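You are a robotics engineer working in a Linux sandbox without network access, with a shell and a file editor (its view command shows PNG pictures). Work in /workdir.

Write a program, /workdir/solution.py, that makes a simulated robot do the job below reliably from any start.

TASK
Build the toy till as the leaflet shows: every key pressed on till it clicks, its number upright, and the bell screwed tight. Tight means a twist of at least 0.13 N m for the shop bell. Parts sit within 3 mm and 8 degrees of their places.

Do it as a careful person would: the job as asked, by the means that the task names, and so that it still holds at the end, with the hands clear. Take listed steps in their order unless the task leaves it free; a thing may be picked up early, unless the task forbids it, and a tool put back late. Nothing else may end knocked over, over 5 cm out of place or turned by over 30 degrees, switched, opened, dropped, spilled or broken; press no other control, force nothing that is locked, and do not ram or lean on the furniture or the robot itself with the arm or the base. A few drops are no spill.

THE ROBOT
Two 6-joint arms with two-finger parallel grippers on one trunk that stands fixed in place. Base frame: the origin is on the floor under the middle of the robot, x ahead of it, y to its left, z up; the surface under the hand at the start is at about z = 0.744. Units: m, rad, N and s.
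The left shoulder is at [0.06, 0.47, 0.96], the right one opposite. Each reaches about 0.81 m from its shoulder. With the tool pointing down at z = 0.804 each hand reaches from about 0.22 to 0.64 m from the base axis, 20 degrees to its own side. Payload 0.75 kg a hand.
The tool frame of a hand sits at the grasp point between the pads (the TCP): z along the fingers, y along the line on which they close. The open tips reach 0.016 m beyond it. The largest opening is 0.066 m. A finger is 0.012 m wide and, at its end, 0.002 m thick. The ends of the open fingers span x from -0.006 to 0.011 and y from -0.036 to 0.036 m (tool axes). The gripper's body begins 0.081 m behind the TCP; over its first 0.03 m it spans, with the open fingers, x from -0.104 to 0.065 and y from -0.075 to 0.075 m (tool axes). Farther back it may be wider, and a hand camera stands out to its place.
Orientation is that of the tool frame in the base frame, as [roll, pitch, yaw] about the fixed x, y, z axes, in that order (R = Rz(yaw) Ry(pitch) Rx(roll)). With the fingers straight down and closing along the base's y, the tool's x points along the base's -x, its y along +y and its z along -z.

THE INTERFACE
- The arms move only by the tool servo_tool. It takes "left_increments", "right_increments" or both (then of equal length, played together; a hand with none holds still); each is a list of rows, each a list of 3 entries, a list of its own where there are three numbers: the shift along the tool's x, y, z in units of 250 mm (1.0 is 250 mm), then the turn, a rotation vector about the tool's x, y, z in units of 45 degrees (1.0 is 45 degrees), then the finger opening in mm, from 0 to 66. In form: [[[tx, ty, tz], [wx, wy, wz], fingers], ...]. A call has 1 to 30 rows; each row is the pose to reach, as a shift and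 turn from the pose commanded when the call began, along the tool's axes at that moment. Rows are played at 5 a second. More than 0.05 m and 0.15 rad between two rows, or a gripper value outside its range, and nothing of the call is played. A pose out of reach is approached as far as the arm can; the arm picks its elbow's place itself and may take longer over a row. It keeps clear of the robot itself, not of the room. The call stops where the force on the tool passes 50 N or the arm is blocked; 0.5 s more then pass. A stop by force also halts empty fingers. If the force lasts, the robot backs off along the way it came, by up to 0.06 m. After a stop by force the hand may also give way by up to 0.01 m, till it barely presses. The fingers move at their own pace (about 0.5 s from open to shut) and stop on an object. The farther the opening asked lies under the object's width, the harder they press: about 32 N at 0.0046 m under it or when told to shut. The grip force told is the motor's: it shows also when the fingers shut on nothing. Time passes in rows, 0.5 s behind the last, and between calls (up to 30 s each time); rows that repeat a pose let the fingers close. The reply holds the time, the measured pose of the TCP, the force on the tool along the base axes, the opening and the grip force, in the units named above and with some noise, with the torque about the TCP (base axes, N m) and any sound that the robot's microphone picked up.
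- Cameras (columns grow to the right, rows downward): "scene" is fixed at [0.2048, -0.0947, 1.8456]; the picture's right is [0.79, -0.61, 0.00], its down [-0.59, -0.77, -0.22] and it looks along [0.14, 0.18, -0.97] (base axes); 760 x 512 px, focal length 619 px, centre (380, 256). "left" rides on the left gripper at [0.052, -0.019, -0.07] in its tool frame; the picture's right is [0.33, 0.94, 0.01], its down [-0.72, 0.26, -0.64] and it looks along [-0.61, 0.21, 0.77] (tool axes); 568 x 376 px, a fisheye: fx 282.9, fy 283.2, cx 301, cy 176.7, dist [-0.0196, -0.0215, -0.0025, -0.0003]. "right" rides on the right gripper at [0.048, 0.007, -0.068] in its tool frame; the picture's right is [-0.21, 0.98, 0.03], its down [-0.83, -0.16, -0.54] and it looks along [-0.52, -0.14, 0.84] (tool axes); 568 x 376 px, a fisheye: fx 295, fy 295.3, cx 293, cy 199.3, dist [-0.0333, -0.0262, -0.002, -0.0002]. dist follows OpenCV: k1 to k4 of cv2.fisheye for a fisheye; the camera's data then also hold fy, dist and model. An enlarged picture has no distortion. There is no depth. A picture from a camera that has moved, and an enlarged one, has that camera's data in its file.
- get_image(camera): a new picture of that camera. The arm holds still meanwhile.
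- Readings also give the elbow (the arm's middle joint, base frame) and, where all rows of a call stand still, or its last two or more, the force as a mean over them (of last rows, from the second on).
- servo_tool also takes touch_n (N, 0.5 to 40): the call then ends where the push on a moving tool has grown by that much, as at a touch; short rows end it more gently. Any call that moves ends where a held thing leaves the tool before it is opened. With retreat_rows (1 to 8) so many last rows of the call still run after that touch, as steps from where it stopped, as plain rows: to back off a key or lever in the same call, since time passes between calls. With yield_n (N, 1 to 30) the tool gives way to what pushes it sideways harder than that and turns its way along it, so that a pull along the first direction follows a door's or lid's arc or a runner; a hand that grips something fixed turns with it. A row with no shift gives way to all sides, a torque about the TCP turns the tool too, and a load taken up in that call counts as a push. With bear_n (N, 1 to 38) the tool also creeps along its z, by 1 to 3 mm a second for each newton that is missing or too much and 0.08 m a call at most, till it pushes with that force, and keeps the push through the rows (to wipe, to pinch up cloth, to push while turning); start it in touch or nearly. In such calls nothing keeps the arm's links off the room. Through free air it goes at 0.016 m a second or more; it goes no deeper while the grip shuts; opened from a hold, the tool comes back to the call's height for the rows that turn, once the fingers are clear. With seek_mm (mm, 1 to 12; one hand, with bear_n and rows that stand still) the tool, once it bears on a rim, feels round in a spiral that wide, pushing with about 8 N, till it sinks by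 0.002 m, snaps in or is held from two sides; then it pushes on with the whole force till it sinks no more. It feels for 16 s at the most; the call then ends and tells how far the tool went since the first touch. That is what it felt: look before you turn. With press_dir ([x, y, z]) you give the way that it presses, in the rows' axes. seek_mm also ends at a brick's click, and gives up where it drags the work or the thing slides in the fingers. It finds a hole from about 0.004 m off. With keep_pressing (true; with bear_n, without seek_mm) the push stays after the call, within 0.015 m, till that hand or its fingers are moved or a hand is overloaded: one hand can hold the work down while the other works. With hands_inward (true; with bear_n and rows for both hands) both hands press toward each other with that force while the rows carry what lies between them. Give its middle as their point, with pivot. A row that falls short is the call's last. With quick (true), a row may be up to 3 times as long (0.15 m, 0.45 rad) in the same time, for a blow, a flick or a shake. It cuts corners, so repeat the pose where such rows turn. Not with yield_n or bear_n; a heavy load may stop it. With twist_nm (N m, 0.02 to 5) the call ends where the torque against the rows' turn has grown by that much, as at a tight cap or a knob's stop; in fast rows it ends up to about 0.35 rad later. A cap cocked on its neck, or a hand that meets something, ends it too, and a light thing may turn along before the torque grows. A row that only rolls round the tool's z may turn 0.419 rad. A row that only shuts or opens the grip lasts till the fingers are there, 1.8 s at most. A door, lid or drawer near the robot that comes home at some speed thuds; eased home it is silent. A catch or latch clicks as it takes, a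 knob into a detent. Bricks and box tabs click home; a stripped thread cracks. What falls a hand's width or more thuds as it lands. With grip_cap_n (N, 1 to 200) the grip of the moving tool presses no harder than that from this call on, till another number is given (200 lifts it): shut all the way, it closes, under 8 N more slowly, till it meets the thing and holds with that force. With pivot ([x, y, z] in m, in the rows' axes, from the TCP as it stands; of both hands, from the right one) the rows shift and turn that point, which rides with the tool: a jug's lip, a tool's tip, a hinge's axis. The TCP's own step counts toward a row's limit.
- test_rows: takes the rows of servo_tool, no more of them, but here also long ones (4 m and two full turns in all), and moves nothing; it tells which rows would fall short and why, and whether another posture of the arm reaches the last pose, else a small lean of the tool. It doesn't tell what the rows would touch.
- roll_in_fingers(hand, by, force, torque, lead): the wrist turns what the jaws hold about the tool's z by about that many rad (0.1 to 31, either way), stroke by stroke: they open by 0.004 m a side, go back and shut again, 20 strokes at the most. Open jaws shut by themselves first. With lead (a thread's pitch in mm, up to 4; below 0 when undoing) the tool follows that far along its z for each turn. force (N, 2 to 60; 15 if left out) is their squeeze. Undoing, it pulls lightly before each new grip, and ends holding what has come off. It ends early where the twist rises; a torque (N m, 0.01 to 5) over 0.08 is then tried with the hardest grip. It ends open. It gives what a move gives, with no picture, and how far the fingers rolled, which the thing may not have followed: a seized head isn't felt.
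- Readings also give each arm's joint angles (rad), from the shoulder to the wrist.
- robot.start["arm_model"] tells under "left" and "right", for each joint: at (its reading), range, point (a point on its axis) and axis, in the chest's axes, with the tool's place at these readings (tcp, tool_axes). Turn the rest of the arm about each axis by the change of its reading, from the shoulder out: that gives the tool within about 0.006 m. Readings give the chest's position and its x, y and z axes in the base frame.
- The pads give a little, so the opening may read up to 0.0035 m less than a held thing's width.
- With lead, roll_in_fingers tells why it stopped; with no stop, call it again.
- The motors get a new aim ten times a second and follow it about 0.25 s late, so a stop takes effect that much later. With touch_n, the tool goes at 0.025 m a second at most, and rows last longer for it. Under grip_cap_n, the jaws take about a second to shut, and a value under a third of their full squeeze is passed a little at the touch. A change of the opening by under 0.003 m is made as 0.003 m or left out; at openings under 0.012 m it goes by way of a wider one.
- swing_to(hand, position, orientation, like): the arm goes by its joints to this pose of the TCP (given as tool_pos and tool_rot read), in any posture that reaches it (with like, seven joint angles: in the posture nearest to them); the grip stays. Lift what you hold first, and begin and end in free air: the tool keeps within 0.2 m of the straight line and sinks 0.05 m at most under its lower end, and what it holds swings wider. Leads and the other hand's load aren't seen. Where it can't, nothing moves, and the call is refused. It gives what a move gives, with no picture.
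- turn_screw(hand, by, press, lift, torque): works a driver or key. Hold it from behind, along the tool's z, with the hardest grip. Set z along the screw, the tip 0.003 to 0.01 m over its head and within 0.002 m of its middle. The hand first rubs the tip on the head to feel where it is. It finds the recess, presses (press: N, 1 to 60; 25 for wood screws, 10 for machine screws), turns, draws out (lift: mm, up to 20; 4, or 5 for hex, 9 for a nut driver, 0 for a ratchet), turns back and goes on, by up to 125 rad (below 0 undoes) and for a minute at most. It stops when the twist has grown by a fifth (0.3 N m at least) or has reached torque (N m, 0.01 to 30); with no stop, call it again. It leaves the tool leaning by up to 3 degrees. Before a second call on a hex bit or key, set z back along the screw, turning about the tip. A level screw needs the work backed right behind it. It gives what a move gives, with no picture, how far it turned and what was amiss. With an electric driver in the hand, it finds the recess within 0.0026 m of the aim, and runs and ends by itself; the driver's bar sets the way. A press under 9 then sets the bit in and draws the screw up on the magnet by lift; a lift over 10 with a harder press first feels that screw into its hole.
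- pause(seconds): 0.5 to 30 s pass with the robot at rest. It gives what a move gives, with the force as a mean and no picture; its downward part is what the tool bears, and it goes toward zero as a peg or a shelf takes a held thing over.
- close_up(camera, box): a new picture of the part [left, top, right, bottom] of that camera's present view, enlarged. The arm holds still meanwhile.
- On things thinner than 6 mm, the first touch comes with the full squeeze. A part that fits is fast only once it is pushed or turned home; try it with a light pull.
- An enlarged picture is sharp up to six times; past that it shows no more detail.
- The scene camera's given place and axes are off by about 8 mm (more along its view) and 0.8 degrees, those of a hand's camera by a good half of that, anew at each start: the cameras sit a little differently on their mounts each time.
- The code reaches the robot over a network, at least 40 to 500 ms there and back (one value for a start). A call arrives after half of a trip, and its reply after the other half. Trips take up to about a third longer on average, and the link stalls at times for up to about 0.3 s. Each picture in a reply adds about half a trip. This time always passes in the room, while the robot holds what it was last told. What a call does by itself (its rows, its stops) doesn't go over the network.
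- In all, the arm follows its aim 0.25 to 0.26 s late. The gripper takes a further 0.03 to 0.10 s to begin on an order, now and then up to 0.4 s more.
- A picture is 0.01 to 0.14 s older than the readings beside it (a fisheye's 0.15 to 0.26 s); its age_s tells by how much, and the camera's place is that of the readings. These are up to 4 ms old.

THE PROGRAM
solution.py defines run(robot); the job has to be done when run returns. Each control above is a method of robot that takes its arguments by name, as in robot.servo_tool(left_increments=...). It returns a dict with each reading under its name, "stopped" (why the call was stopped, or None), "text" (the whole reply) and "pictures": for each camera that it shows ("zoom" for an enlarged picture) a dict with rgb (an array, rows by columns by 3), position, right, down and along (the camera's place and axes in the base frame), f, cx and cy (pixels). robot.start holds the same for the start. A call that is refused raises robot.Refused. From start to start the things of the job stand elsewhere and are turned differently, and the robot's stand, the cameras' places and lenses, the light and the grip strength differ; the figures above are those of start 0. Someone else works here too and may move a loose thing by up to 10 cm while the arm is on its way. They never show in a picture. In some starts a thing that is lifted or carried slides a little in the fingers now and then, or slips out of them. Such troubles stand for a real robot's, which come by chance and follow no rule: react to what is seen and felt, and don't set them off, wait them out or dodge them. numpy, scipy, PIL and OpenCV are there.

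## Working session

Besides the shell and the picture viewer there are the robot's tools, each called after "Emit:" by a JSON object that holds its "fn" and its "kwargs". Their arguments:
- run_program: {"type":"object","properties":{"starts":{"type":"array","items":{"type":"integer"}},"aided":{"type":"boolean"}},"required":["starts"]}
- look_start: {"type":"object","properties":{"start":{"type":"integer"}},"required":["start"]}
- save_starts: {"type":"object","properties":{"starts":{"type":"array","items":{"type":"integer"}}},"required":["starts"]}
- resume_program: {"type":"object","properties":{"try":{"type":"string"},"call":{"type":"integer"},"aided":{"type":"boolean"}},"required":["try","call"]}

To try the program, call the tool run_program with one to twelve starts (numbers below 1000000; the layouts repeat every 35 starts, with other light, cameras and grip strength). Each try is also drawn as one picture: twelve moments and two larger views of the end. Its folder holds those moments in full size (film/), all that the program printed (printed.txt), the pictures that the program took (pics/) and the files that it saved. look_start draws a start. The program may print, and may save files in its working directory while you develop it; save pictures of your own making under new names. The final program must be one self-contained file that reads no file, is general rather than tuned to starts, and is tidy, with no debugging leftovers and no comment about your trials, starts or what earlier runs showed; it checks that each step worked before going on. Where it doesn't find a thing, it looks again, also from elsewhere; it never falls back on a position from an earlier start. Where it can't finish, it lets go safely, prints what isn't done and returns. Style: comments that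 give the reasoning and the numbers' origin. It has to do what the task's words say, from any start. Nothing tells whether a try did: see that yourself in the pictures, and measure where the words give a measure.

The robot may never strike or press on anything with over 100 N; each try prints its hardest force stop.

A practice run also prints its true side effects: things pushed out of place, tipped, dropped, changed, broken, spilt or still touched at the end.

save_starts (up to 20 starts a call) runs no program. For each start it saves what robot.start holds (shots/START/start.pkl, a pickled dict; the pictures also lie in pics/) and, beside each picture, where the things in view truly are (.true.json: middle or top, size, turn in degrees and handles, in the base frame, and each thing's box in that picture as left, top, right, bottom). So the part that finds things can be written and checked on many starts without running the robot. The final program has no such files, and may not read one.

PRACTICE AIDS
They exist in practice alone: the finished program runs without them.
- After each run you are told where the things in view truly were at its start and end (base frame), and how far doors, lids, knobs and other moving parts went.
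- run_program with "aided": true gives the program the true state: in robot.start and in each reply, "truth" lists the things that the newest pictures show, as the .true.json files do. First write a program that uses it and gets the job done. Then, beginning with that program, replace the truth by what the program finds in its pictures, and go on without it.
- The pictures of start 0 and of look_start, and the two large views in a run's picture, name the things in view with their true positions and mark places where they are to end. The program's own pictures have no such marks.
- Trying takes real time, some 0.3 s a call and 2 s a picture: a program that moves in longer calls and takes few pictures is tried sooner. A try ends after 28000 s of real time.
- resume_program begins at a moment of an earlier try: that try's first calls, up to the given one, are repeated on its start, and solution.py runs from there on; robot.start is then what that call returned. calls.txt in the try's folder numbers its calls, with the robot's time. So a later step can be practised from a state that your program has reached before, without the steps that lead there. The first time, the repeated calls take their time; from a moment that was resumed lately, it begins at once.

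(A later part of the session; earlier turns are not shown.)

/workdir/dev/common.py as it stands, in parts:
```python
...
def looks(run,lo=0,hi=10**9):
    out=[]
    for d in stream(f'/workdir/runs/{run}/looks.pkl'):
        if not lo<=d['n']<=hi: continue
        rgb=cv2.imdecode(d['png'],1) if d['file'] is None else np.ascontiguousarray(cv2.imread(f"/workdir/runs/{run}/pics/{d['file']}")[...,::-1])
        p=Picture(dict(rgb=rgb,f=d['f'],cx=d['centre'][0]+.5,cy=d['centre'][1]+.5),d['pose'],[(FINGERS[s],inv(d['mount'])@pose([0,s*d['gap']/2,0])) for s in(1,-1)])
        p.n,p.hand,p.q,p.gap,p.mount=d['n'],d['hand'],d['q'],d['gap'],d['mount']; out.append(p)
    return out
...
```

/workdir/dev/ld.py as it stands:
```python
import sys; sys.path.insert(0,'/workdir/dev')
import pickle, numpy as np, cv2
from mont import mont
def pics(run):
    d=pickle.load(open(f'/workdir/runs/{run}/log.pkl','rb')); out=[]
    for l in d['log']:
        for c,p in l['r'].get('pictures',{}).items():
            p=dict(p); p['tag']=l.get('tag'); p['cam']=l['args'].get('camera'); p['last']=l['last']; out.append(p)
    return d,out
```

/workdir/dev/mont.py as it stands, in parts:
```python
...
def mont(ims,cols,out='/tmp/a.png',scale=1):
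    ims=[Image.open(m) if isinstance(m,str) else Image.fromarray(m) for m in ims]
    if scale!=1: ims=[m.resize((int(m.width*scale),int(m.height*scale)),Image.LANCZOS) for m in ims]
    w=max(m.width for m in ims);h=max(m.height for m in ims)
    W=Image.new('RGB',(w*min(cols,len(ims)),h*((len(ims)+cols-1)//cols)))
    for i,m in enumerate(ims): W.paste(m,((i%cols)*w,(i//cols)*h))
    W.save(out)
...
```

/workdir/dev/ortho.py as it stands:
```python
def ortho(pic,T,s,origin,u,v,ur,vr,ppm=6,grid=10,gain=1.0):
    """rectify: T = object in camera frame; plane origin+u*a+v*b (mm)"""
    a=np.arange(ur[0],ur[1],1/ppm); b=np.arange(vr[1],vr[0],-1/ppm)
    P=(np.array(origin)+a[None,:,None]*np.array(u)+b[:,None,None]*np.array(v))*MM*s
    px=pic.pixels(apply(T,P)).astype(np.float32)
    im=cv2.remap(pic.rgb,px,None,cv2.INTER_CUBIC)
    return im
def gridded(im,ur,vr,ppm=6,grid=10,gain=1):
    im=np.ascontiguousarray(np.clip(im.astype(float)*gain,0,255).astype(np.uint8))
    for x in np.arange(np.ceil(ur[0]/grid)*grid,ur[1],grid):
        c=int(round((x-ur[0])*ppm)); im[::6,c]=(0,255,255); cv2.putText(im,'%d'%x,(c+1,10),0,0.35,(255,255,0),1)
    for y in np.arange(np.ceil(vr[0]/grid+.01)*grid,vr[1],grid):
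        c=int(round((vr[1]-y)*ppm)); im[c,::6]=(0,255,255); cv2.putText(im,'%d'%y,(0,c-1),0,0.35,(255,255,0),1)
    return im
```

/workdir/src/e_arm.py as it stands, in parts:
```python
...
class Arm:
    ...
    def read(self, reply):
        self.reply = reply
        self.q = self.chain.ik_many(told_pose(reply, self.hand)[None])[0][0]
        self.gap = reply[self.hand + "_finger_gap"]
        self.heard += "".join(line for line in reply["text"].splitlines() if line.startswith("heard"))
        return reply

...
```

```bash
cd /workdir && cat dev/common.py dev/devtail.py dev/show.py dev/n.sh dev/sub.py; dev/n.sh 027_63 | tail -30
```

```text
import sys,time,glob; sys.path.insert(0,'/workdir/dev')
from ld import *
for f in sorted(glob.glob('/workdir/src/[a-y]_*.py'))+['/workdir/dev/ba.py']: exec(compile(open(f).read(),f,'exec'))
np.set_printoptions(precision=1,suppress=True,linewidth=200)
def fing(ch,gap): return [(FINGERS[s],inv(ch.mount)@pose([0,s*gap/2,0])) for s in(1,-1)]
def calpic(p,CH):
    h=p['cam']; c=CH[h]; q=c.ik_many(toolT(p['last'],h)[None])[0][0]
    pic=Picture(p,c.fk(q+c.offsets)@c.mount); pic.others=fing(c,p['last'][h+'_finger_gap']); return pic
exec(open('/workdir/dev/ortho.py').read())
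def note(*a): pass
def stream(path):
    out=[]
    with open(path,'rb') as f:
        while True:
            try: out.append(pickle.load(f))
            except EOFError: return out
def looks(run,lo=0,hi=10**9):
    out=[]
    for d in stream(f'/workdir/runs/{run}/looks.pkl'):
        if not lo<=d['n']<=hi: continue
        rgb=cv2.imdecode(d['png'],1) if d['file'] is None else np.ascontiguousarray(cv2.imread(f"/workdir/runs/{run}/pics/{d['file']}")[...,::-1])
        p=Picture(dict(rgb=rgb,f=d['f'],cx=d['centre'][0]+.5,cy=d['centre'][1]+.5),d['pose'],[(FINGERS[s],inv(d['mount'])@pose([0,s*d['gap']/2,0])) for s in(1,-1)])
        p.n,p.hand,p.q,p.gap,p.mount=d['n'],d['hand'],d['q'],d['gap'],d['mount']; out.append(p)
    return out
def start_of(run):
    st,d=pickle.load(open(sorted(glob.glob(f'/workdir/runs/{run}/cp/*.pkl'),key=lambda f:int(f.split('/')[-1][:-4]))[0],'rb'))
    for p in st['pictures'].values(): p['rgb']=np.zeros(p['shape'],np.uint8)
    return st,d[1]
import json
NAMES={'till body':'till','cash insert':'drawer','display post':'post','price display':'display','paper roll':'roll','gold play coin':'gold','silver play coin':'silver','brown play coin':'brown',**{f'number {w} key':str(i) for i,w in enumerate('zero one two three four five six seven eight nine'.split())}}
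def truth(s,till):
    T={NAMES[t['name']]:pose([*t['centre'][:2],t['foot_top_z'][0]],Rz(t['yaw']*DEG)) for t in json.load(open(glob.glob(f'/workdir/shots/{s}/pics/*scene.true.json')[0]))['things']}
    return {k:till@inv(T['till'])@v for k,v in T.items()}
class D(dict): __getattr__=dict.get
def adjust(make,par,O,free=None,its=9,reach=.008):
    """O: [pic,guess,scale,others,prior]"""
    for it in range(its):
        sl=(1.0 if it<its/3 else 0.5 if it<its*2/3 else 0.25)*MM; F=[]
        for pic,g,s,oth,pr in O:
            f=fit_shape(pic,[x.resized(s) for x in make(D(par))],g,pr,reach,oth,sl); f.guess,f.prior=g,pr; F.append(f)
        par,sd,r=bundle(lambda p:make(D(p)),par,free or list(par),[(o[0],f,o[2]) for o,f in zip(O,F) if f.share>.4],sig=0.7,slack=sl)
    print(round(r,2),' '.join(f'{k}={par[k]:.2f}({sd[k]:.2f})' for k in sd),np.round([f.share*100 for f in F]).astype(int))
    return par,F
_t=open('/workdir/dev/devtail.py').read(); _pk=pickle; _ST={}
exec(_t[_t.index('def _fmt'):_t.index('def note')]+_t[_t.index('def restore'):_t.index('_run=run')])
def cell_at(run,n=None,cls=None):
    class R: start={}
    fs=sorted(glob.glob(f'/workdir/runs/{run}/cp/*.pkl'),key=lambda f:int(f.split('/')[-1][:-4]))
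    return restore(cls or globals().get('Builder') or globals().get('Handler') or globals().get('Planner') or Cell,R(),fs[n or 0] if not n or n<20 else f'/workdir/runs/{run}/cp/{n}.pkl')
def mapimg(c):
    im=np.zeros(GRID+(3,),np.uint8); im[c.floor]=(90,90,90); im[c.clutter>c.table+MM]=(150,100,40)
    h=c.heights(); im[h>c.table+MM]=(60,120,220)
    if getattr(c,'site',None) is not None: cv2.polylines(im,[cv2.convexHull(np.int32(np.stack(cells_of(c.footprint(c.site))[::-1],-1)))],True,(255,255,0))
    im=np.ascontiguousarray(im[::-1,::-1])
    for p in c.parts.values():
        if p.pose is not None: i,j=cells_of(p.pose[:3,3]); cv2.putText(im,p.name[:3],(int(GRID[1]-j-3),int(GRID[0]-i+3)),0,0.35,(255,255,255))
    return im[60:430,130:770]

# ======== development harness (never part of the final program)
import pickle as _pk, time as _tm, os as _os, traceback as _tb
_ST={'n':0,'t':0,'fits':0}
def _fmt(v):
    if isinstance(v,np.ndarray) and v.shape==(4,4): return '<%.1f %.1f %.1f y%.1f t%.1f>'%(*(v[:3,3]*1e3),yaw_of(v)/DEG if v[2,2]>-0.5 else np.arctan2(v[1,0],v[0,0])/DEG,np.arccos(np.clip(v[2,2],-1,1))/DEG)
    if isinstance(v,(np.ndarray,list,tuple)): return '['+' '.join(_fmt(x) for x in v)+']'
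    if isinstance(v,(float,np.floating)): return '%.3g'%v if abs(v)>=10 else '%.2g'%round(v,2)
    return str(v)
def note(*a):
    with open('notes.txt','a') as f: print('#%d %.0fs'%(_ST['n'],_ST['t']),*[_fmt(v) for v in a],file=f)
class _Rec:
    def __init__(s,r): s._r=r; s.start=r.start; s.Refused=r.Refused
    def __getattr__(s,name):
        def call(**k):
            r=getattr(s._r,name)(**k); _ST['n']+=1; _ST['t']=r.get('t',_ST['t'])
            with open('calls.pkl','ab') as f: _pk.dump((_ST['n'],name,k,{a:b for a,b in r.items() if a!='pictures'}),f)
            extra=[l for l in r['text'].split('\n') if not l.startswith(('t:','left_','right_','chest','left joints','right joints','stops so far'))]
            if name not in('close_up','get_image','test_rows') and (extra or r['stopped']): note('  REPLY',name,extra)
            return r
        return call
_look=Arm.look
def _look2(self,points):
    pic=_look(self,points); pic.n=_ST['n']
    d={k:v for k,v in pic.__dict__.items() if k in('pose','f','centre','n')}
    d.update(hand=self.hand,q=self.q,gap=self.gap,mount=self.chain.mount,file=max((f for f in _os.listdir('pics') if f.endswith('zoom.png')),key=lambda f:int(f.split('_')[0])) if _os.path.isdir('pics') and any(f.endswith('zoom.png') for f in _os.listdir('pics')) else None)
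    if d['file'] is None: d['png']=cv2.imencode('.png',pic.rgb)[1]
    with open('looks.pkl','ab') as f: _pk.dump(d,f)
    return pic
Arm.look=_look2
_fit=fit_shape
def fit_shape(pic,solids,*a,**k):
    fit=_fit(pic,solids,*a,**k)
    if fit.found is not None and hasattr(pic,'n'):
        with open('fits.pkl','ab') as f: _pk.dump((pic.n,len(solids),fit.share,fit.T,pic.pixels(apply(fit.T,fit.found[0])).astype(np.float16),fit.found[4]),f)
    return fit
def _state(cell):
    return dict(cell={k:v for k,v in cell.__dict__.items() if k not in('robot','arms','parts')},start=_ST['start'],
        arms={h:({k:(v.name if k=='part' and v else v) for k,v in a.__dict__.items() if k not in('robot','chain','reply','other')},a.chain.__dict__) for h,a in cell.arms.items()},
        parts={n:{**{k:getattr(p,k) for k in('pose','score','clicked','done')},'on':p.on and p.on.name} for n,p in cell.parts.items()})
def checkpoint(cell,tag):
    import zlib
    _os.makedirs('cp',exist_ok=True); open('cp/%d.pkl'%_ST['n'],'wb').write(zlib.compress(_pk.dumps(_state(cell)),1)); note('CHECKPOINT',tag)
def restore(cls,robot,path):
    import zlib
    d=_pk.loads(zlib.decompress(open(path,'rb').read())); st=d['start']; now=robot.start; robot.start=_ST['start']=st
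    for p in st['pictures'].values(): p['rgb']=np.zeros(p['shape'],np.uint8)
    c=cls(robot); c.__dict__.update(d['cell']); c.parts=kit(c.scale); _ST['n']=int(path.split('/')[-1][:-4])
    for n,v in d['parts'].items(): c.parts[n].__dict__.update(v); c.parts[n].on=c.parts.get(v.get('on'))
    for h,(a,ch) in d['arms'].items():
        c.arms[h].__dict__.update(a); c.arms[h].chain.__dict__.update(ch); c.arms[h].part=c.parts.get(a['part'])
        if a['habit'].shape[1]==2: c.arms[h].habit=np.pad(a['habit'],((0,0),(0,1))); c.arms[h].doubt=np.pad(a['doubt'],((0,0),(0,1),(0,1)))
    for p in st['pictures'].values(): del p['rgb']
    if 'left_tool_pos' in now:
        for a in c.arms.values(): a.read(now)
    return c
_run=run
def run(robot):
    t0=_tm.time(); c0=_tm.process_time()
    _ST['start']={**robot.start,'pictures':{c:{**{k:v for k,v in p.items() if k!='rgb'},'shape':p['rgb'].shape} for c,p in robot.start['pictures'].items()}}
    try: _run(_Rec(robot))
    except Exception: note(_tb.format_exc()); print('EXC',_tb.format_exc()[-100:])
    print('real %.0f s, cpu %.0f s'%(_tm.time()-t0,_tm.process_time()-c0))
# usage: show.py RUN cols scale n1 n2 a-b ... : looks with their last fits per shape -> /tmp/a.png
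exec(open('/workdir/dev/common.py').read())
run,cols,sc=sys.argv[1],int(sys.argv[2]),float(sys.argv[3]); want=[]
run=[r.split('/')[-1] for r in sorted(glob.glob('/workdir/runs/'+run.replace('_','_start')))][0]
for a in sys.argv[4:]: want+=list(range(int(a.split('-')[0]),int(a.split('-')[-1])+1))
try: F=stream(f'/workdir/runs/{run}/fits.pkl')
except FileNotFoundError: F=[]
out=[]
for p in looks(run,min(want),max(want)):
    if p.n not in want: continue
    im=p.rgb.copy(); G={}
    for f in F:
        if f[0]==p.n and (f[1] not in G or f[2]>=G[f[1]][2]-0.1): G[f[1]]=f
    for f in G.values():
        for u,k in zip(f[4].astype(float),f[5]): cv2.circle(im,(int(round(u[0]*8)),int(round(u[1]*8))),8,(0,255,0) if k else (255,0,255),-1,cv2.LINE_AA,3)
    im=np.ascontiguousarray(im[::-1,::-1]); cv2.putText(im,'#%d '%p.n+' '.join('%.2f'%f[2] for f in G.values()),(5,25),0,0.8,(255,255,0),2); out.append(im)
mont(out,cols,scale=sc)
#!/bin/bash
# dev/n.sh RUN [lo hi] : with a range all notes, else a digest
for f in /workdir/runs/${1/_/_start}*/notes.txt; do
[ -n "$2" ] && [[ $f != */${1/_/_start}/* ]] && continue
if [ -n "$2" ]; then awk -v a=$2 -v b=$3 '{n=substr($1,2)+0; if(n>=a&&n<=b)print}' $f | grep -v -e judge -e CHECKP | cut -c1-200 | sed 's/ [0-9]*s / /; s/-0 /0 /g'
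else echo "== $(basename $(dirname $f))"; python3 /workdir/dev/digest.py $f; fi; done
def sub(p,a,b):
    import glob; p=glob.glob('/workdir/src/'+p+'*')[0] if '/' not in p else p
    s=open(p).read(); assert s.count(a)==1,(p,a,s.count(a)); open(p,'w').write(s.replace(a,b))
def subdef(p,name,new):
    """replaces a def (function or method) by new text"""
    import glob,re; p=glob.glob('/workdir/src/'+p+'*')[0]; L=open(p).read().split('\n')
    i=[k for k,l in enumerate(L) if re.match(r'\s*def '+name+r'\(',l)]; assert len(i)==1,(name,i); i=i[0]
    ind=len(L[i])-len(L[i].lstrip()); j=i+1
    while j<len(L) and (not L[j].strip() or len(L[j])-len(L[j].lstrip())>ind): j+=1
    while not L[j-1].strip(): j-=1
    L[i:j]=new.strip('\n').split('\n') if new else []
    if not new: del L[i]
    open(p,'w').write('\n'.join(L))
== 027_start63
#336 [stopped in row 7 (left hand): the force on the tool passed its limit at 50 N (the readings are from after the stop); the com 
#336 TROUBLE the left arm was stopped: stopped in row 7 (left hand): the force on the tool passed its limit at 50 N (the readings  
#388 TROUBLE the till is not seen where it was x7
#402 find drawer 0.95 <545.8 435.7 731.3 y-120.0 t0.0> 
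#510 809s picks 18 | tries | proud 0
```

```bash
cd /workdir && export OMP_NUM_THREADS=1; for s in 60 61 62 63 64 65 66 67; do echo "== $s"; grep -n "held drawer" runs/027_start$s/notes.txt | head -2; done; dev/n.sh 027_62 330 420 | head -50
```

```text
== 60
229:#333 424s see_held drawer 0.84 2.6 [0.15 -0.28 0.73 -2.3 -2.2 -1.6]
230:#333 424s CHECKPOINT held drawer
== 61
215:#323 346s see_held drawer 0.92 2.4 [-0.7 -0.06 1 2.5 -1.7 0.58]
216:#323 346s CHECKPOINT held drawer
== 62
237:#348 428s see_held drawer 0.98 2.3 [-0.52 -0.04 2.3 -1.2 -1.5 -3.7]
238:#348 428s CHECKPOINT held drawer
== 63
270:#386 584s see_held drawer 0.86 2.3 [-0.58 0.18 1 3 -0.91 0.2]
271:#386 584s CHECKPOINT held drawer
== 64
171:#226 234s see_held drawer 0.97 3.9 [3.2 0.78 2 -3 14.5 -7.2]
172:#230 242s see_held drawer 0.89 3.9 [-1.9 -0.42 3.6 -21.5 7.2 -14.3]
== 65
195:#300 342s see_held drawer 0.8 2.3 [-0.32 -0.21 0.62 -4.2 -1.1 -3.8]
196:#300 342s CHECKPOINT held drawer
== 66
215:#296 366s see_held drawer 0.98 3.6 [-0.31 0.41 1.4 0.31 2.8 6.9]
216:#299 370s see_held drawer 0.97 3.6 [-0.26 -0.72 0.89 -0.17 1.6 -1.1]
== 67
321:#475 657s see_held drawer 0.89 2.3 [-0.44 0.28 0.55 3 0.61 0.01]
322:#475 657s CHECKPOINT held drawer
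#337 see_till 0.98 [0.86 3.2 -1.5 1.7 2.1 -1.7]
#337 plan drawer left 0.15 0.98 <550.3 260.8 761.1 y-167.9 t180.0> None
#342 see_again drawer 0.94 [0.09 -0.48 0 0 0 -0.12]
#345 steer 1 [1.1 0.08 0.53]
#346 grip drawer 2.3 2.9 32.7
#348 see_held drawer 0.98 2.3 [-0.52 -0.04 2.3 -1.2 -1.5 -3.7]
#351 see_till 0.97 [0.78 -0.59 1.2 -1.2 -2.2 -4.9]
#352 see_held drawer 0.84 2.3 [-0.79 -0.3 0.75 -4 68.5 -0.95]
#354 see_till 0.96 [-0.71 -0.44 0.23 -0.96 -1.1 -0.68]
#358 steer 4 [0.55 0.21 0.17]
#360 see_till 0.95 [-0.47 -0.85 -0.38 -0.42 -4 9.3]
#361 see_held drawer 0.81 2.3 [0.04 0.03 -0.11 -3.7 -3 -0.4]
#361 feed <-0.3 -39.7 0.5 y-0.6 t0.2>
#363 see_till 0.92 [-2 -2.1 0.58 -0.17 4.1 22.4]
#364 see_held drawer 0.81 2.3 [-0.03 -0.06 0.05 -4.5 1.8 0.31]
#364 feed <-0.5 -18.7 -0.7 y-1.6 t0.3>
#366 see_till 0.95 [1.7 1.6 0.17 0.34 3.7 -25.1]
#367 see_held drawer 0.81 2.3 [0.05 0.12 -0.07 0.09 -2.9 0.22]
#367 feed <1.5 -2.2 -0.8 y1.4 t0.4>
#371 see_till 0.98 [1.2 1.8 -0.07 2.3 -7.4 -4.1]
#372 proud drawer 0.92 <0.9 -67.0 -0.0 y1.0 t0.6>
#372 poke left 1.8 <0.0 -76.5 28.0 y-90.0 t180.0>
#374 see_till 0.99 [-0.21 0.32 -0.55 2.4 1.8 2.3]
#381 see_till 0.98 [0.31 -0.18 0.37 -1.7 -2 -3.9]
#382 proud drawer 0.85 <-0.2 -1.6 -0.1 y-0.4 t1.0>
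#382 plan bell right 0.04 0.65 <332.0 -112.8 749.0 y-133.9 t180.0> None
#386 see_again bell 1 [-0.31 -0.3 0 0 0 -55.3]
#389 steer 1 [-0.18 -0.64 0.35]
#390 grip bell 31.7 33.1 33
#393 see_till 0.97 [-0.64 1.1 -1 -0.79 8.4 2.5]
#395 see_till 0.95 [0.01 0.65 0.1 0.37 -0.63 0.07]
#396 steer 1 [-0.66 -0.29 0.29]
#397 slide_in bell 2 <-0.2 0.3 0.3 y105.2 t0.3>
#401 see_till 0.97 [0.44 -0.28 -0.33 -2.2 0.06 -0]
#402 proud bell 1 <-0.2 0.1 1.6 y-0.3 t1.9>
#405 see_till 0.95 [-0.42 -0.18 -0.22 -0.09 -1.1 0.92]
#406 proud bell 0.99 <0.6 -0.0 1.5 y-0.2 t3.3>
#409 steer 2 [-0.05 -0.58 0.35]
```

```bash
cd /workdir && cat src/c_vision.py | sed -n 1,140p
```

```text
# ---------------------------------------------------------------- fitting shapes to pictures

class Picture:
    """An enlarged (so undistorted) picture, with the best estimate of its camera's pose."""

    def __init__(self, data, camera_pose, fingers=()):
        self.rgb, self.pose, self.fingers = data["rgb"], camera_pose, list(fingers)
        self.f, self.centre = data["f"], np.array([data["cx"], data["cy"]]) - 0.5
        self.size = np.array(self.rgb.shape[1::-1])
        # In logarithms, light and colour cast drop out of the step across an edge.
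        self.log = np.log(cv2.GaussianBlur(self.rgb.astype(np.float32), (0, 0), 0.7) + 12)
        self.blurs = {}

    def blurred(self, sigma):
        if sigma not in self.blurs:
            self.blurs[sigma] = cv2.GaussianBlur(self.log, (0, 0), sigma)
        return self.blurs[sigma]

    def forget(self):
        """Drops the image and keeps its geometry."""
        self.rgb = self.log = self.blurs = None

    def pixels(self, points):
        """Pixels of points given in the camera's frame."""
        return points[..., :2] / np.maximum(points[..., 2:], MM) * self.f + self.centre

    def rays(self, pixels):
        flat = (pixels - self.centre) / self.f
        return np.concatenate([flat, np.ones_like(flat[..., :1])], -1)

    def inside(self, pixels, margin=0):
        return np.all((pixels >= margin) & (pixels <= self.size - 1 - margin), -1)


def sample(image, pixels):
    flat = pixels.reshape(pixels.shape[0], -1, 2).astype(np.float32)
    out = cv2.remap(image, flat, None, cv2.INTER_LINEAR, borderMode=cv2.BORDER_REPLICATE)
    return out.reshape(pixels.shape[:-1] + image.shape[2:])


def first_hits(rays, bodies):
    """Depth and number of the first solid on each camera ray; bodies are (solids, pose)."""
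    depth, which, count = np.full(len(rays), np.inf), np.full(len(rays), -1), 0
    for solids, T in bodies:
        origin, ways = inv(T)[:3, 3], rays @ T[:3, :3]
        along = unit(ways)
        for solid in solids:
            to = solid.middle - origin
            near = np.flatnonzero(to @ to - (along @ to) ** 2 < solid.radius ** 2)
            if len(near):
                rate = ways[near] @ solid.planes[:, :3].T + 1e-15
                t = -(solid.planes[:, :3] @ origin + solid.planes[:, 3]) / rate
                enter, leave = np.where(rate < 0, t, 0).max(1), np.where(rate > 0, t, np.inf).min(1)
                hit = (enter < leave) & (enter < depth[near])
                depth[near[hit]], which[near[hit]] = enter[hit], count
            count += 1
    return depth, which


def outline(pic, body, others, spacing):
    """Points on the visible outlines of a body's solids: model points, picture normals, owners."""
    solids, T = body
    points, normals, owners = [np.zeros((0, 3))], [np.zeros((0, 2))], [np.zeros(0, int)]
    for k, solid in enumerate(solids):
        corners = apply(T, solid.points)
        if solid.look is None or corners[:, 2].min() < 5 * MM:
            continue
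        px = pic.pixels(corners)
        a = cv2.convexHull(px.astype(np.float32), returnPoints=False)[:, 0]
        b = np.roll(a, -1)
        length = norm(px[b] - px[a]) + 1e-9
        ends = np.cumsum(length)
        at = np.arange(spacing / 2, min(ends[-1], 4000 * spacing), spacing)
        side = np.searchsorted(ends, at)
        a, b, share = a[side], b[side], 1 - (ends[side] - at) / length[side]
        share = share * corners[a, 2] / (share * corners[a, 2] + (1 - share) * corners[b, 2])
        points.append(solid.points[a] + share[:, None] * (solid.points[b] - solid.points[a]))
        normals.append((px[b] - px[a])[:, ::-1] * [1, -1] / length[side, None])
        owners.append(np.full(len(at), k))
    points, normals, owners = np.vstack(points), np.vstack(normals), np.concatenate(owners)
    keep = pic.inside(pic.pixels(apply(T, points)), 4)
    points, normals, owners = points[keep], normals[keep], owners[keep]
    seen = apply(T, points)
    px, n = pic.pixels(seen), len(points)
    bodies = [body] + list(others)
    depth, which = first_hits(pic.rays(np.vstack([px - 1.5 * normals, px + 3 * normals])), bodies)
    looks = np.array([s.look or "" for b in bodies for s in b[0]] + ["behind"])
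    # An edge counts where its own colour lies inside, and outside another one that is no nearer.
    keep = (looks[which[:n]] == looks[owners]) & (looks[which[n:]] != looks[owners])
    keep &= depth[n:] > seen[:, 2] * (1 - 12 / pic.f) - MM
    keep &= np.array([s.edges for s in solids])[owners]
    return points[keep], normals[keep], owners[keep]


def edge_strength(step, weights):
    """How well colour steps (inside less outside) suit each point's look; 1 is a clear edge."""
    shape = (len(weights),) + (1,) * (step.ndim - 2)
    signed = np.sum(step * weights[:, :3].reshape(*shape, 3), -1)
    return signed + weights[:, 3].reshape(shape) * norm(step)


def best_shift(pic, px, normals, weights, reach):
    """The shift of the whole outline, up to reach pixels, that puts it on the clearest edges."""
    some = slice(None, None, max(1, len(px) // 160))
    px, normals, weights = px[some], normals[some], weights[some]
    grain = max(reach / 14, 1.5)
    log = pic.blurred(0.75 * 1.5 ** round(np.log(grain / 1.5) / np.log(1.5)))
    line = np.arange(-round(reach / grain), round(reach / grain) + 1) * grain
    shifts = np.stack(np.meshgrid(line, line), -1).reshape(-1, 2)
    at, side = px[:, None] + shifts, grain * normals[:, None]
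    strength = edge_strength(sample(log, at - side) - sample(log, at + side), weights)
    score = np.mean(np.clip(strength, -0.5, 1.5) * pic.inside(at), 0)
    score *= 1 - 0.15 * (norm(shifts) / reach) ** 2
    return shifts[score.argmax()], grain, score.max()


def edge_peaks(pic, px, normals, weights, reach):
    """Offsets and strengths of the edges met along each normal, within reach pixels."""
    line = np.arange(-reach - 3, reach + 4)
    at = px[:, None] + line[:, None] * normals[:, None]
    along = normals[:, None, ::-1] * [-1, 1]
    profile = sum(sample(pic.log, at + k * along) for k in (-1.5, 0, 1.5)) / 3
    step = (profile[:, :-4] + profile[:, 1:-3] - profile[:, 3:-1] - profile[:, 4:]) / 2
    strength = edge_strength(step, weights)
    a, b, c = strength[:, :-2], strength[:, 1:-1], strength[:, 2:]
    peak = (b >= a) & (b > c) & (b > 0.35) & pic.inside(at[:, 3:-3], 2)
    offsets = line[3:-3] + np.clip(0.5 * (a - c) / np.minimum(a - 2 * b + c, -1e-9), -0.5, 0.5)
    return offsets, np.where(peak, np.minimum(b, 1.5), 0)


class Fit:
    """A shape's pose in the camera's frame, the share of its outline found, and how sure the pose is."""

    def __init__(self, T, share=0.0, information=np.zeros((6, 6)), found=None):
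        self.T, self.share, self.information, self.found = T, share, information, found


def belief(spread, axes=np.eye(3)):
```

```bash
cd /workdir && export OMP_NUM_THREADS=1; python3 dev/show.py 027_62 2 0.5 351 354 && cp /tmp/a.png /tmp/1.png; python3 dev/show.py 027_63 2 0.5 386 388 && cp /tmp/a.png /tmp/2.png;  python3 dev/show.py 027_60 2 0.5 333-337 && cp /tmp/a.png /tmp/3.png; cat dev/cat.py; python3 dev/cat.py 1000 1 2 3
```

```text
import sys,cv2,numpy as np
ims=[cv2.imread(f'/tmp/{a}.png') for a in sys.argv[2:]]; W=int(sys.argv[1]); rows=[[]]
for im in ims:
    if sum(i.shape[1] for i in rows[-1])+im.shape[1]>W and rows[-1]: rows.append([])
    rows[-1].append(im)
out=[]
for r in rows:
    h=max(i.shape[0] for i in r); r=np.hstack([np.pad(i,((0,h-i.shape[0]),(0,0),(0,0))) for i in r]); out.append(r)
w=max(r.shape[1] for r in out); cv2.imwrite('/tmp/a.png',np.vstack([np.pad(r,((0,0),(0,w-r.shape[1]),(0,0))) for r in out]))
```

View /tmp/a.png

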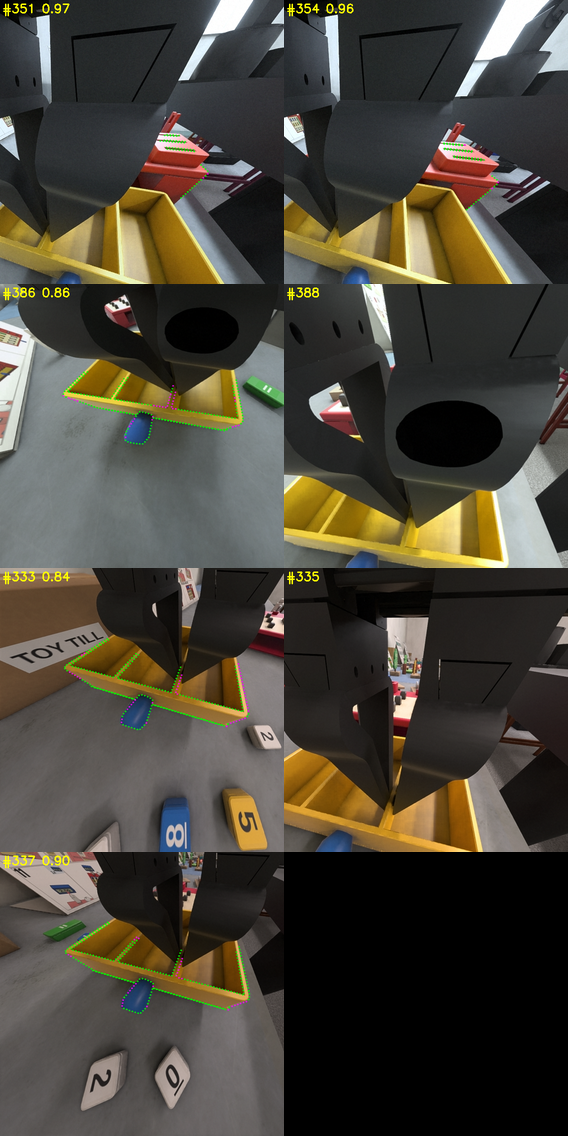

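```bash
cd /workdir && sed -n 140,185p src/c_vision.py; cat src/f_find.py | sed -n 1,282p | awk '/^def calibrate/{skip=1} /^def settle\(|^class Overview/{skip=0} !skip' | sed -n 1,260p
```

```text
def belief(spread, axes=np.eye(3)):
    """A prior from standard deviations of shift and turn in a frame in which the shape has these axes."""
    both = np.kron(np.eye(2), axes[:3, :3])
    return both.T @ np.diag(1 / np.square(spread)) @ both


def fit_shape(pic, solids, guess, prior, reach, others=(), slack=0.25 * MM):
    """Moves the guessed pose till the shape's outlines lie on the picture's edges.

    prior: how sure the guess is (inverse covariance of shift and turn in the shape's axes);
    reach: how far off the guess may be, across the view; others: bodies that may hide it.
    """
    T = guess
    points, normals, owners = outline(pic, (solids, T), others, 7)
    if len(points) < 12:
        return Fit(guess)
    looks = np.array([LOOKS.get(s.look, (0, 0, 0, 0)) for s in solids])
    seen = apply(T, points)
    per_m = pic.f / np.median(seen[:, 2])
    fine = max(slack * per_m, 0.7)
    shift, grain, _ = best_shift(pic, pic.pixels(seen), normals, looks[owners], reach * per_m)
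    T = shifted(T, np.r_[shift / per_m, 0])
    wide = max(2.5 * grain, 4 * fine)
    for widths in ([wide, wide, wide * 0.7], np.geomspace(wide * 0.6, 1.5 * fine, 4), [1.5 * fine, fine, fine]):
        points, normals, owners = outline(pic, (solids, T), others, 6)
        if len(points) < 12:
            return Fit(guess)
        start = pic.pixels(apply(T, points))
        offsets, strengths = edge_peaks(pic, start, normals, looks[owners], int(2.5 * widths[0]) + 1)
        rows = np.arange(len(points))
        for width in widths:
            seen = apply(T, points)
            misses = offsets - np.sum((pic.pixels(seen) - start) * normals, 1)[:, None]
            merit = strengths * np.exp(-0.5 * (misses / (1.5 * width)) ** 2)
            best = merit.argmax(1)
            miss, weight = misses[rows, best], np.minimum(merit[rows, best], 1)
            slope = np.c_[normals, -np.sum(normals * seen[:, :2], 1) / seen[:, 2]] * pic.f / seen[:, 2:]
            slope = slope @ T[:3, :3]
            J = np.c_[slope, np.cross(points, slope)]
            # Neighbouring points err alike, so about four of them count as one reading.
            Jw = J * (weight / (4 * width * fine))[:, None]
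            information = Jw.T @ J
            T = nudge(T, np.linalg.solve(information + prior, Jw.T @ miss + prior @ step_to(T, guess)))
    good = (strengths[rows, best] > 0) & (np.abs(miss) < 2 * fine)
    found = points, normals, owners, start + offsets[rows, best, None] * normals, good
    return Fit(T, good.mean(), information, found)


# ---------------------------------------------------------------- finding things

def on_level(pic, pixels, z):
    """Where the pixels' rays meet the level z."""
    rays = pic.rays(np.asarray(pixels, float)) @ pic.pose[:3, :3].T
    return pic.pose[:3, 3] + rays * (z - pic.pose[2, 3]) / np.minimum(rays[..., 2:], -0.05)


def blobs(mask, least):
    """Outlines of the mask's patches of at least so many pixels, largest first."""
    found = cv2.findContours(mask.astype(np.uint8), cv2.RETR_EXTERNAL, cv2.CHAIN_APPROX_SIMPLE)[0]
    return sorted((c[:, 0] for c in found if cv2.contourArea(c) >= least), key=cv2.contourArea, reverse=True)


def find_till(pic, table, solids=TILL):
    """Looks for the till anywhere in a picture: tries each large red patch, turned each of four ways."""
    best = Fit(None)
    for patch in blobs(pic.log[..., 0] - pic.log[..., 1] > 0.65, 1500)[:2]:
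        middle, sides, angle = cv2.minAreaRect(on_level(pic, patch, table + 0.04)[:, :2].astype(np.float32))
        if not 0.1 < min(sides) < 0.3:
            continue
        for quarter in range(4):
            T = inv(pic.pose) @ pose([*middle, table], Rz((angle + 90 * quarter) * DEG))
            for reach, slack in ((0.04, 3 * MM), (0.015, MM), (0.004, 0.4 * MM)):
                fit = fit_shape(pic, solids, T, belief([0.03] * 3 + [0.07, 0.07, 0.2]), reach, pic.fingers, slack)
                T = fit.T
            best = max(best, fit, key=lambda f: f.share)
    return best


SURE = 0.75                                          # a sighting that scores this needs no second one
GREY, RED, BLUE, GREEN, YELLOW, TAN = range(6)
# What each colour may look like: in some light, brass and copper can't be told from wood.
TINTS = {"grey": [GREY], "chrome": [GREY], "blue": [BLUE], "green": [GREEN], "yellow": [YELLOW],
         "wood": [YELLOW, TAN], "brown": [YELLOW, TAN]}


def tints_of(pic, logs):
    """Sorts log colours into tints. The picture's grey things, which are mostly table, set the white balance."""
    tint = (pic.log - pic.log[..., 1:2])[::8, ::8].reshape(-1, 3)
    greys = tint[(norm(tint) < 0.2) & (pic.log[::8, ::8, 1].ravel() > 4.3)]
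    r, g, b = np.moveaxis(logs - (np.median(greys, 0) if len(greys) > 200 else 0), -1, 0)
    return np.select([(r - g > 0.72) & (g - b < 0.3), (b - r > 0.35) & (b - g > 0.12), (g - r > 0.25) & (g > b),
                      (g - b > 0.55) & (g - b > 1.8 * (r - g)), (r - g > 0.32) | (r - b > 0.25)], [RED, BLUE, GREEN, YELLOW, TAN], GREY)


class Overview:
    """A wide picture, shrunk to about 1.2 mm a pixel and sorted into bare table and patches of colour."""

    def __init__(self, pic, table):
        self.pic, self.table = pic, table
        distance = apply(inv(pic.pose), on_level(pic, pic.size / 2, table))[2]
        self.step = max(1, round(1.2 * MM * pic.f / distance))
        self.per_m = pic.f / distance / self.step
        log = pic.blurred(0.7 * self.step)[::self.step, ::self.step]
        self.tints = tints_of(pic, log)
        ground = on_level(pic, np.indices(log.shape[:2])[::-1].transpose(1, 2, 0) * self.step, table)
        light = log.mean(2)
        slope = np.hypot(*np.gradient(light))
        self.hidden = self.covered(pic.fingers, 3)
        # The table is the smooth grey that hangs together over a hand's breadth at least. The leaflet's
        # paper is lighter by 0.2 or more, and the robot's own plate darker by 0.6.
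        smooth = (self.tints == GREY) & (slope < 0.02) & ~self.hidden
        count, labels = cv2.connectedComponents(cv2.erode(smooth.astype(np.uint8), np.ones((3, 3))), connectivity=4)
        areas = np.bincount(labels.ravel(), minlength=count)
        shades = np.bincount(labels.ravel(), light.ravel(), count) / np.maximum(areas, 1)
        central = smooth & (np.abs(ground[..., 0] - 0.45) < 0.19) & (np.abs(ground[..., 1]) < 0.55)
        usual = np.median(light[central if central.sum() > 200 else ~self.hidden])
        wide = (areas > (0.05 * self.per_m) ** 2) & (shades < usual + 0.15) & (shades > usual - 0.5) & (np.arange(count) > 0)
        self.bare = cv2.dilate(wide[labels].astype(np.uint8), np.ones((3, 3))) > 0
        self.plain = self.bare | smooth & (light < usual)          # that, and the table in deep shade
        # White parts are grey too, but their tops are lighter than what lies round them.
        self.light = light - cv2.medianBlur(np.uint8(np.clip(100 * (light - 3.1), 0, 255)), 61) / 100 > 3.1 + 0.12
        self.stuff = ((self.tints == TAN) | (self.tints == GREY) & (light > usual + 0.1)) & ~self.bare & ~self.hidden

    def shows(self, mask, points):
        """Which of the room's points fall on the mask."""
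        px = self.pic.pixels(apply(inv(self.pic.pose), points))
        index = np.clip(np.rint(px / self.step), 0, np.array(mask.shape[::-1]) - 1).astype(int)
        return mask[index[:, 1], index[:, 0]] & self.pic.inside(px)

    def covered(self, bodies, margin):
        """The pixels that bodies in the camera's frame cover."""
        mask = np.zeros(self.tints.shape, np.uint8)
        for solids, T in bodies:
            for solid in solids:
                px = np.clip(self.pic.pixels(apply(T, solid.points)) / self.step, -3e4, 3e4)
                cv2.fillConvexPoly(mask, cv2.convexHull(px.round().astype(np.int32)), 1)
        return cv2.dilate(mask, np.ones((2 * margin + 1,) * 2)) > 0

    def patches(self, colour, known):
        """The patches of a colour that lie on the table and that no known body explains: (pixel, length in m)."""
        explained = self.covered(known, 2)
        mask = np.isin(self.tints, TINTS[colour]) & ~self.bare & ~self.hidden & ~explained
        if colour == "grey":
            mask = cv2.morphologyEx(np.uint8(mask & self.light), cv2.MORPH_CLOSE, np.ones((5, 5)))
        width = 2
        if colour == "chrome":                       # a mirror has any tint and lightness: all that is sure is its size
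            mask, width = ~self.bare & ~self.hidden & ~explained & (self.tints != TAN), round(0.024 * self.per_m)
            mask = cv2.morphologyEx(np.uint8(mask), cv2.MORPH_CLOSE, np.ones((7, 7)))
        mask = cv2.morphologyEx(np.uint8(mask), cv2.MORPH_OPEN, cv2.getStructuringElement(cv2.MORPH_ELLIPSE, (width, width)))
        for blob in blobs(mask, (5 * MM * self.per_m) ** 2):
            middle, sides, _ = cv2.minAreaRect(blob)
            around = middle + circle(max(sides) / 2 + 0.025 * self.per_m, 0)[None, :, :2]
            pixel = np.array(middle) * self.step
            point = on_level(self.pic, pixel, self.table + 0.015)
            if sample(np.float32(self.plain | explained), around).mean() > 0.2 and in_reach(point):
                yield pixel, max(sides) * self.step * apply(inv(self.pic.pose), point)[2] / self.pic.f

    def unexplained(self, known):
        """Pixels, 2 cm apart, on anything at all that has table beside it and that no known body explains."""
        pitch = round(0.02 * self.per_m)
        other = cv2.blur(np.float32(~self.plain & ~self.hidden & ~self.covered(known, 3)), (pitch, pitch)) > 0.3
        beside = cv2.blur(np.float32(self.plain), (3 * pitch, 3 * pitch)) > 0.15
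        pixels = np.argwhere((other & beside)[::pitch, ::pitch])[:, ::-1] * pitch * self.step
        return [pixel for pixel in pixels if in_reach(on_level(self.pic, pixel, self.table + 0.015))]


def in_reach(point):
    """Within 0.81 m of a shoulder, and ahead of the robot's own plate."""
    return point[0] > 0.15 and np.hypot(point[0] - 0.06, abs(point[1]) - 0.47) < 0.81


def settle(pic, solids, T, others, reach):
    """Fits a shape that is at rest near pose T. Gives its pose and the share of its outline found.

    The cameras' tilt is good to 0.01 rad, and their height is better known than a small outline tells it.
    """
    radius = max(norm(solid.points[:, :2]).max() for solid in solids)
    for slack in (0.8 * MM, 0.3 * MM):
        spread = max(reach, 3 * MM)
        prior = belief([spread, spread, 0.015 * radius, 0.01, 0.01, min(spread / radius, 0.2)], T)
        fit = fit_shape(pic, solids, inv(pic.pose) @ T, prior, reach, others, slack)
        T, reach = pic.pose @ fit.T, 1.5 * MM
    return T, fit.share


def settle_lying(pic, part, T, others, reach):
    """settle, for a part that can only have slid and turned on what it lies on."""
    F, share = settle(pic, part.solids, T, others, reach)
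    R = Rz(yaw_of(F @ inv(T))) @ T[:3, :3]
    middle = on_level(pic, pic.pixels(apply(inv(pic.pose) @ F, part.middle)), apply(T, part.middle)[2])
    return pose(middle - R @ part.middle, R), share


def locate(pic, part, pixel, reach, level, rests, others):
    """The best fit of a part that lies on a level, in any of these ways, about this pixel."""
    back, guesses = inv(pic.pose), []
    for rest, period in rests:
        for yaw in np.arange(0, period - 1e-3, 15 * DEG):
            T = pose([0, 0, level], Rz(yaw)) @ rest
            middle = apply(T, part.middle)
            T = shifted(T, on_level(pic, pixel, middle[2]) - middle)
            per_m = pic.f / (back @ T)[2, 3]
            points, normals, owners = outline(pic, (part.solids, back @ T), others, max(3, part.radius * per_m / 10))
            if len(points) >= 12:
                looks = np.array([LOOKS[part.solids[k].look] for k in owners])
                shift, _, score = best_shift(pic, pic.pixels(apply(back @ T, points)), normals, looks,
                                             max(reach, min(0.6 * part.radius, 0.03)) * per_m)
                guesses.append((score, shifted(T, on_level(pic, pixel + shift, middle[2]) - on_level(pic, pixel, middle[2]))))
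    fits = [settle_lying(pic, part, T, others, 0.15 * part.radius) for _, T in sorted(guesses, key=lambda g: -g[0])[:3]]
    return max(fits, key=lambda f: f[1], default=(None, 0))


def seen_on(pic, T, points, normal, others):
    """Log colours of points on a face of the body at T, and which of them the camera sees."""
    seen = apply(inv(pic.pose) @ T, points)
    facing = unit(pic.pose[:3, 3] - apply(T, points)) @ (T[:3, :3] @ normal) > 0.17
    clear = first_hits(seen / seen[:, 2:], others)[0] > seen[:, 2] - MM
    return sample(pic.log, pic.pixels(seen)[None])[0], facing & clear & pic.inside(pic.pixels(seen), 2)


def sign_match(pic, part, T, others):
    """How well the key's top at pose T shows its sign (1 is perfect, below 0 another sign); None where it can't be seen."""
    grid = (np.indices((42, 42))[::-1].reshape(2, -1).T - 20.5) / 2
    logs, visible = seen_on(pic, T, np.c_[grid, np.full(len(grid), 7.5)] * MM * part.scale, Z, others)
    if visible[np.abs(grid).max(1) < 8].mean() < 0.9:
        return None
    ink = np.exp(logs[:, 0]).reshape(42, 42) * (1 if part.colour in ("blue", "green") else -1)
    if ink[6:-6, 6:-6].std() < 0.08 * abs(ink.mean()):
        return 0.0

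    def match(name, quarters=0):
        return cv2.matchTemplate(cv2.GaussianBlur(np.rot90(ink, quarters), (0, 0), 0.7), SIGNS[name], cv2.TM_CCOEFF_NORMED).max()

    rivals = [match(name, k) for row in KEY_ROWS if part.name in row for name in row for k in range(4)]
    return match(part.name) if match(part.name) >= max(rivals, default=0) else -max(rivals, default=0)


def screen_match(pic, part, T, others):
    """How well the display at pose T shows a screen in front, none behind, and a hole below, none on top."""
    def face(points, normal):
        logs, visible = seen_on(pic, T, np.array(points) * MM * part.scale, normal, others)
        return logs[visible] if visible.mean() > 0.4 else None

    tests = []
    for side in (-1, 1):
        logs = face([(x, 12 * side, z) for z in (-6, 1, 8) for x in range(-28, 29, 4)], side * Y)
        if logs is not None:
            tests.append((np.median(logs[:, 2] - logs[:, 0]) < 0.25) == (side < 0))
        middle, beside = (face([(x, y, 20 * side) for x in (-d, d) for y in (-3, 3)], side * Z) for d in (3, 18))
        if middle is not None and beside is not None:
            tests.append((middle.mean() < beside.mean() - 0.2) == (side < 0))
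    return 0.0 if not all(tests) else 1.0 if len(tests) == 2 else None


def inside_of(pic, part, T, others):
    """Log colours from all over the inner part of a body's picture, and the share of it that is in view."""
    body = inv(pic.pose) @ T
    solids = part.solids[:2 if part.name == "bell" else 1]
    px = pic.pixels(apply(body, np.vstack([solid.points for solid in solids])))
    grid = px.min(0) + np.ptp(px, axis=0) * np.indices((24, 24)).reshape(2, -1).T / 23
    grid = grid[first_hits(pic.rays(grid), [(solids, body)])[1] >= 0]
    grid = grid.mean(0) + 0.85 * (grid - grid.mean(0))
    which = first_hits(pic.rays(grid), [(solids, body)] + others)[1]
    visible = (which < len(solids)) & pic.inside(grid, 2)
    return sample(pic.log, grid[None])[0][visible], visible.mean()


def judge(pic, part, T, share, others, expected=False):
    """Is the thing whose outline fits at T this part? Gives a score (0: no; up to 0.5: which way round isn't seen) and its pose."""
    logs, in_view = inside_of(pic, part, T, others) if share > 0.6 else (None, 0)
    if in_view < 0.45:
        return 0.0, T
    coloured = np.isin(tints_of(pic, logs), TINTS[part.colour]).mean()
    mottle = np.ptp(np.percentile(logs[:, 1], [4, 96]))
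    note("judge", part.name, T, share, in_view, coloured, mottle)
    # Chrome mirrors the lamps and the dark robot; the post and the roll are plain. Glare and shade can
    # spoil both signs, so where the part is expected, a good outline is enough.
    alike = coloured > 0.4 and {"bell": mottle > 0.6, "post": mottle < 0.85, "roll": mottle < 0.85}.get(part.name, True)
    if not (alike or expected and share > 0.8):
        return 0.0, T
    score = share * min(1, in_view + 0.25)
    if len(part.lookalikes) == 1:
        return score * share * (share > 0.72), T     # with no marks to go by, the outline counts twice
    # Of the turns with the same outline, take one whose marks are seen, else one that has them out of sight;
    # of equals, the first, which is T itself.
    matches = [(sign_match if part.name in STEMS else screen_match)(pic, part, T @ S, others) for S in part.lookalikes]
    best = int(np.argmax([(0.7 if match is None else match) - 1e-3 * k for k, match in enumerate(matches)]))
    if matches[best] is None:
        return 0.5 * score * (min(match or 0 for match in matches) > -0.75), T @ part.lookalikes[best]
    return score * matches[best] * (matches[best] > 0.7), T @ part.lookalikes[best]


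def identify(pic, point, length, level, candidates, others, fallen):
    """Which of the candidate parts lies about this point? Gives judge's verdict and the part."""
    pixel, fits, verdicts = pic.pixels(apply(inv(pic.pose), point)), {}, []
    for part in candidates:
        if part.radius not in fits:                  # keys of one colour share a fit
            fits[part.radius] = locate(pic, part, pixel, abs(length / 2 - part.radius), level,
                                       part.rests if fallen else part.rests[:1], others)
        score, T = judge(pic, part, *fits[part.radius], others)
        verdicts.append((score * (fallen or score > 0 and T[2, 2] > 0.9), T, part))
    return max(verdicts, key=lambda v: v[0])


def coins_in_rack(pic, parts, T, others):
    """The coins seen in the slots of the rack at pose T, as (coin, score, pose). The slots are 47.5 mm apart.
```

```bash
cd /workdir && export OMP_NUM_THREADS=1; cat > /tmp/b1.py <<'E'
exec(open('/workdir/dev/common.py').read())
import re
out=[];data=[]
for run in sorted(glob.glob('/workdir/runs/02[157]_*')):
    r=run.split('/')[-1]; L=[l for l in open(run+'/notes.txt') if 'see_again bell' in l][:3]
    for l in L:
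        n=int(l.split()[0][1:]); p=looks(r,n,n)[0]; im=cv2.resize(p.rgb,(260,int(260*p.rgb.shape[0]/p.rgb.shape[1])),interpolation=cv2.INTER_AREA)[::-1,::-1].copy()
        j=[x for x in open(run+'/notes.txt') if x.startswith('#%d '%n) and 'judge' in x]
        cv2.putText(im,f"{r[-2:]} #{n} {l.split()[4]}",(3,14),0,0.5,(255,255,0)); out.append(im); print(r,l.strip()[:90],j[0].split('>')[1].strip() if j else '')
mont(out,5,scale=1)
E
python3 /tmp/b1.py
```

```text
021_start44 #235 278s see_again bell 1 True [0.42 0.33 -0.85 -1.3 -0.93 -43.4] 1 1 0.94 1.8
025_start40 #305 423s see_again bell 0.73 [-0.64 -1 -0.56 -1.7 -1.1 -175] 0.85 1 0.95 1.7
025_start40 #307 426s see_again bell 0.8 [-0.08 0.02 -0.27 -1.9 1.3 -59.4] 0.89 1 0.96 1.8
025_start44 #315 371s see_again bell 0.85 [2.9 -0.8 -3 -4.3 -3.5 85.3] 0.92 1 0.95 1.8
027_start61 #371 401s see_again bell 0.9 [-1.5 0.71 0 0 0 43.3] 0.95 1 0.96 1.4
027_start61 #383 421s see_again bell 0 [0.71 3.4 0 0 0 407] 
027_start61 #405 445s see_again bell 0 [0.71 1.7 0 0 0 -292] 
027_start62 #313 361s see_again bell 1 [0.94 -0.65 0 0 0 70] 1 1 0.9 1.8
027_start62 #386 479s see_again bell 1 [-0.31 -0.3 0 0 0 -55.3] 1 1 0.88 1.9
027_start63 #298 408s see_again bell 1 [0.49 -1.6 0 0 0 -161] 1 1 0.95 1.7
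027_start63 #300 413s see_again bell 1 [0 0.27 0 0 0 -0.95] 1 1 0.94 1.7
027_start66 #374 482s see_again bell 0 [-0 0 0 0 0 0] 
027_start66 #401 513s see_again bell 0 [2.7 -1.9 0 0 0 162] 0.64 1 0.99 1.9
027_start66 #427 547s see_again bell 0 [4.5 -1.8 0 0 0 13] 
```

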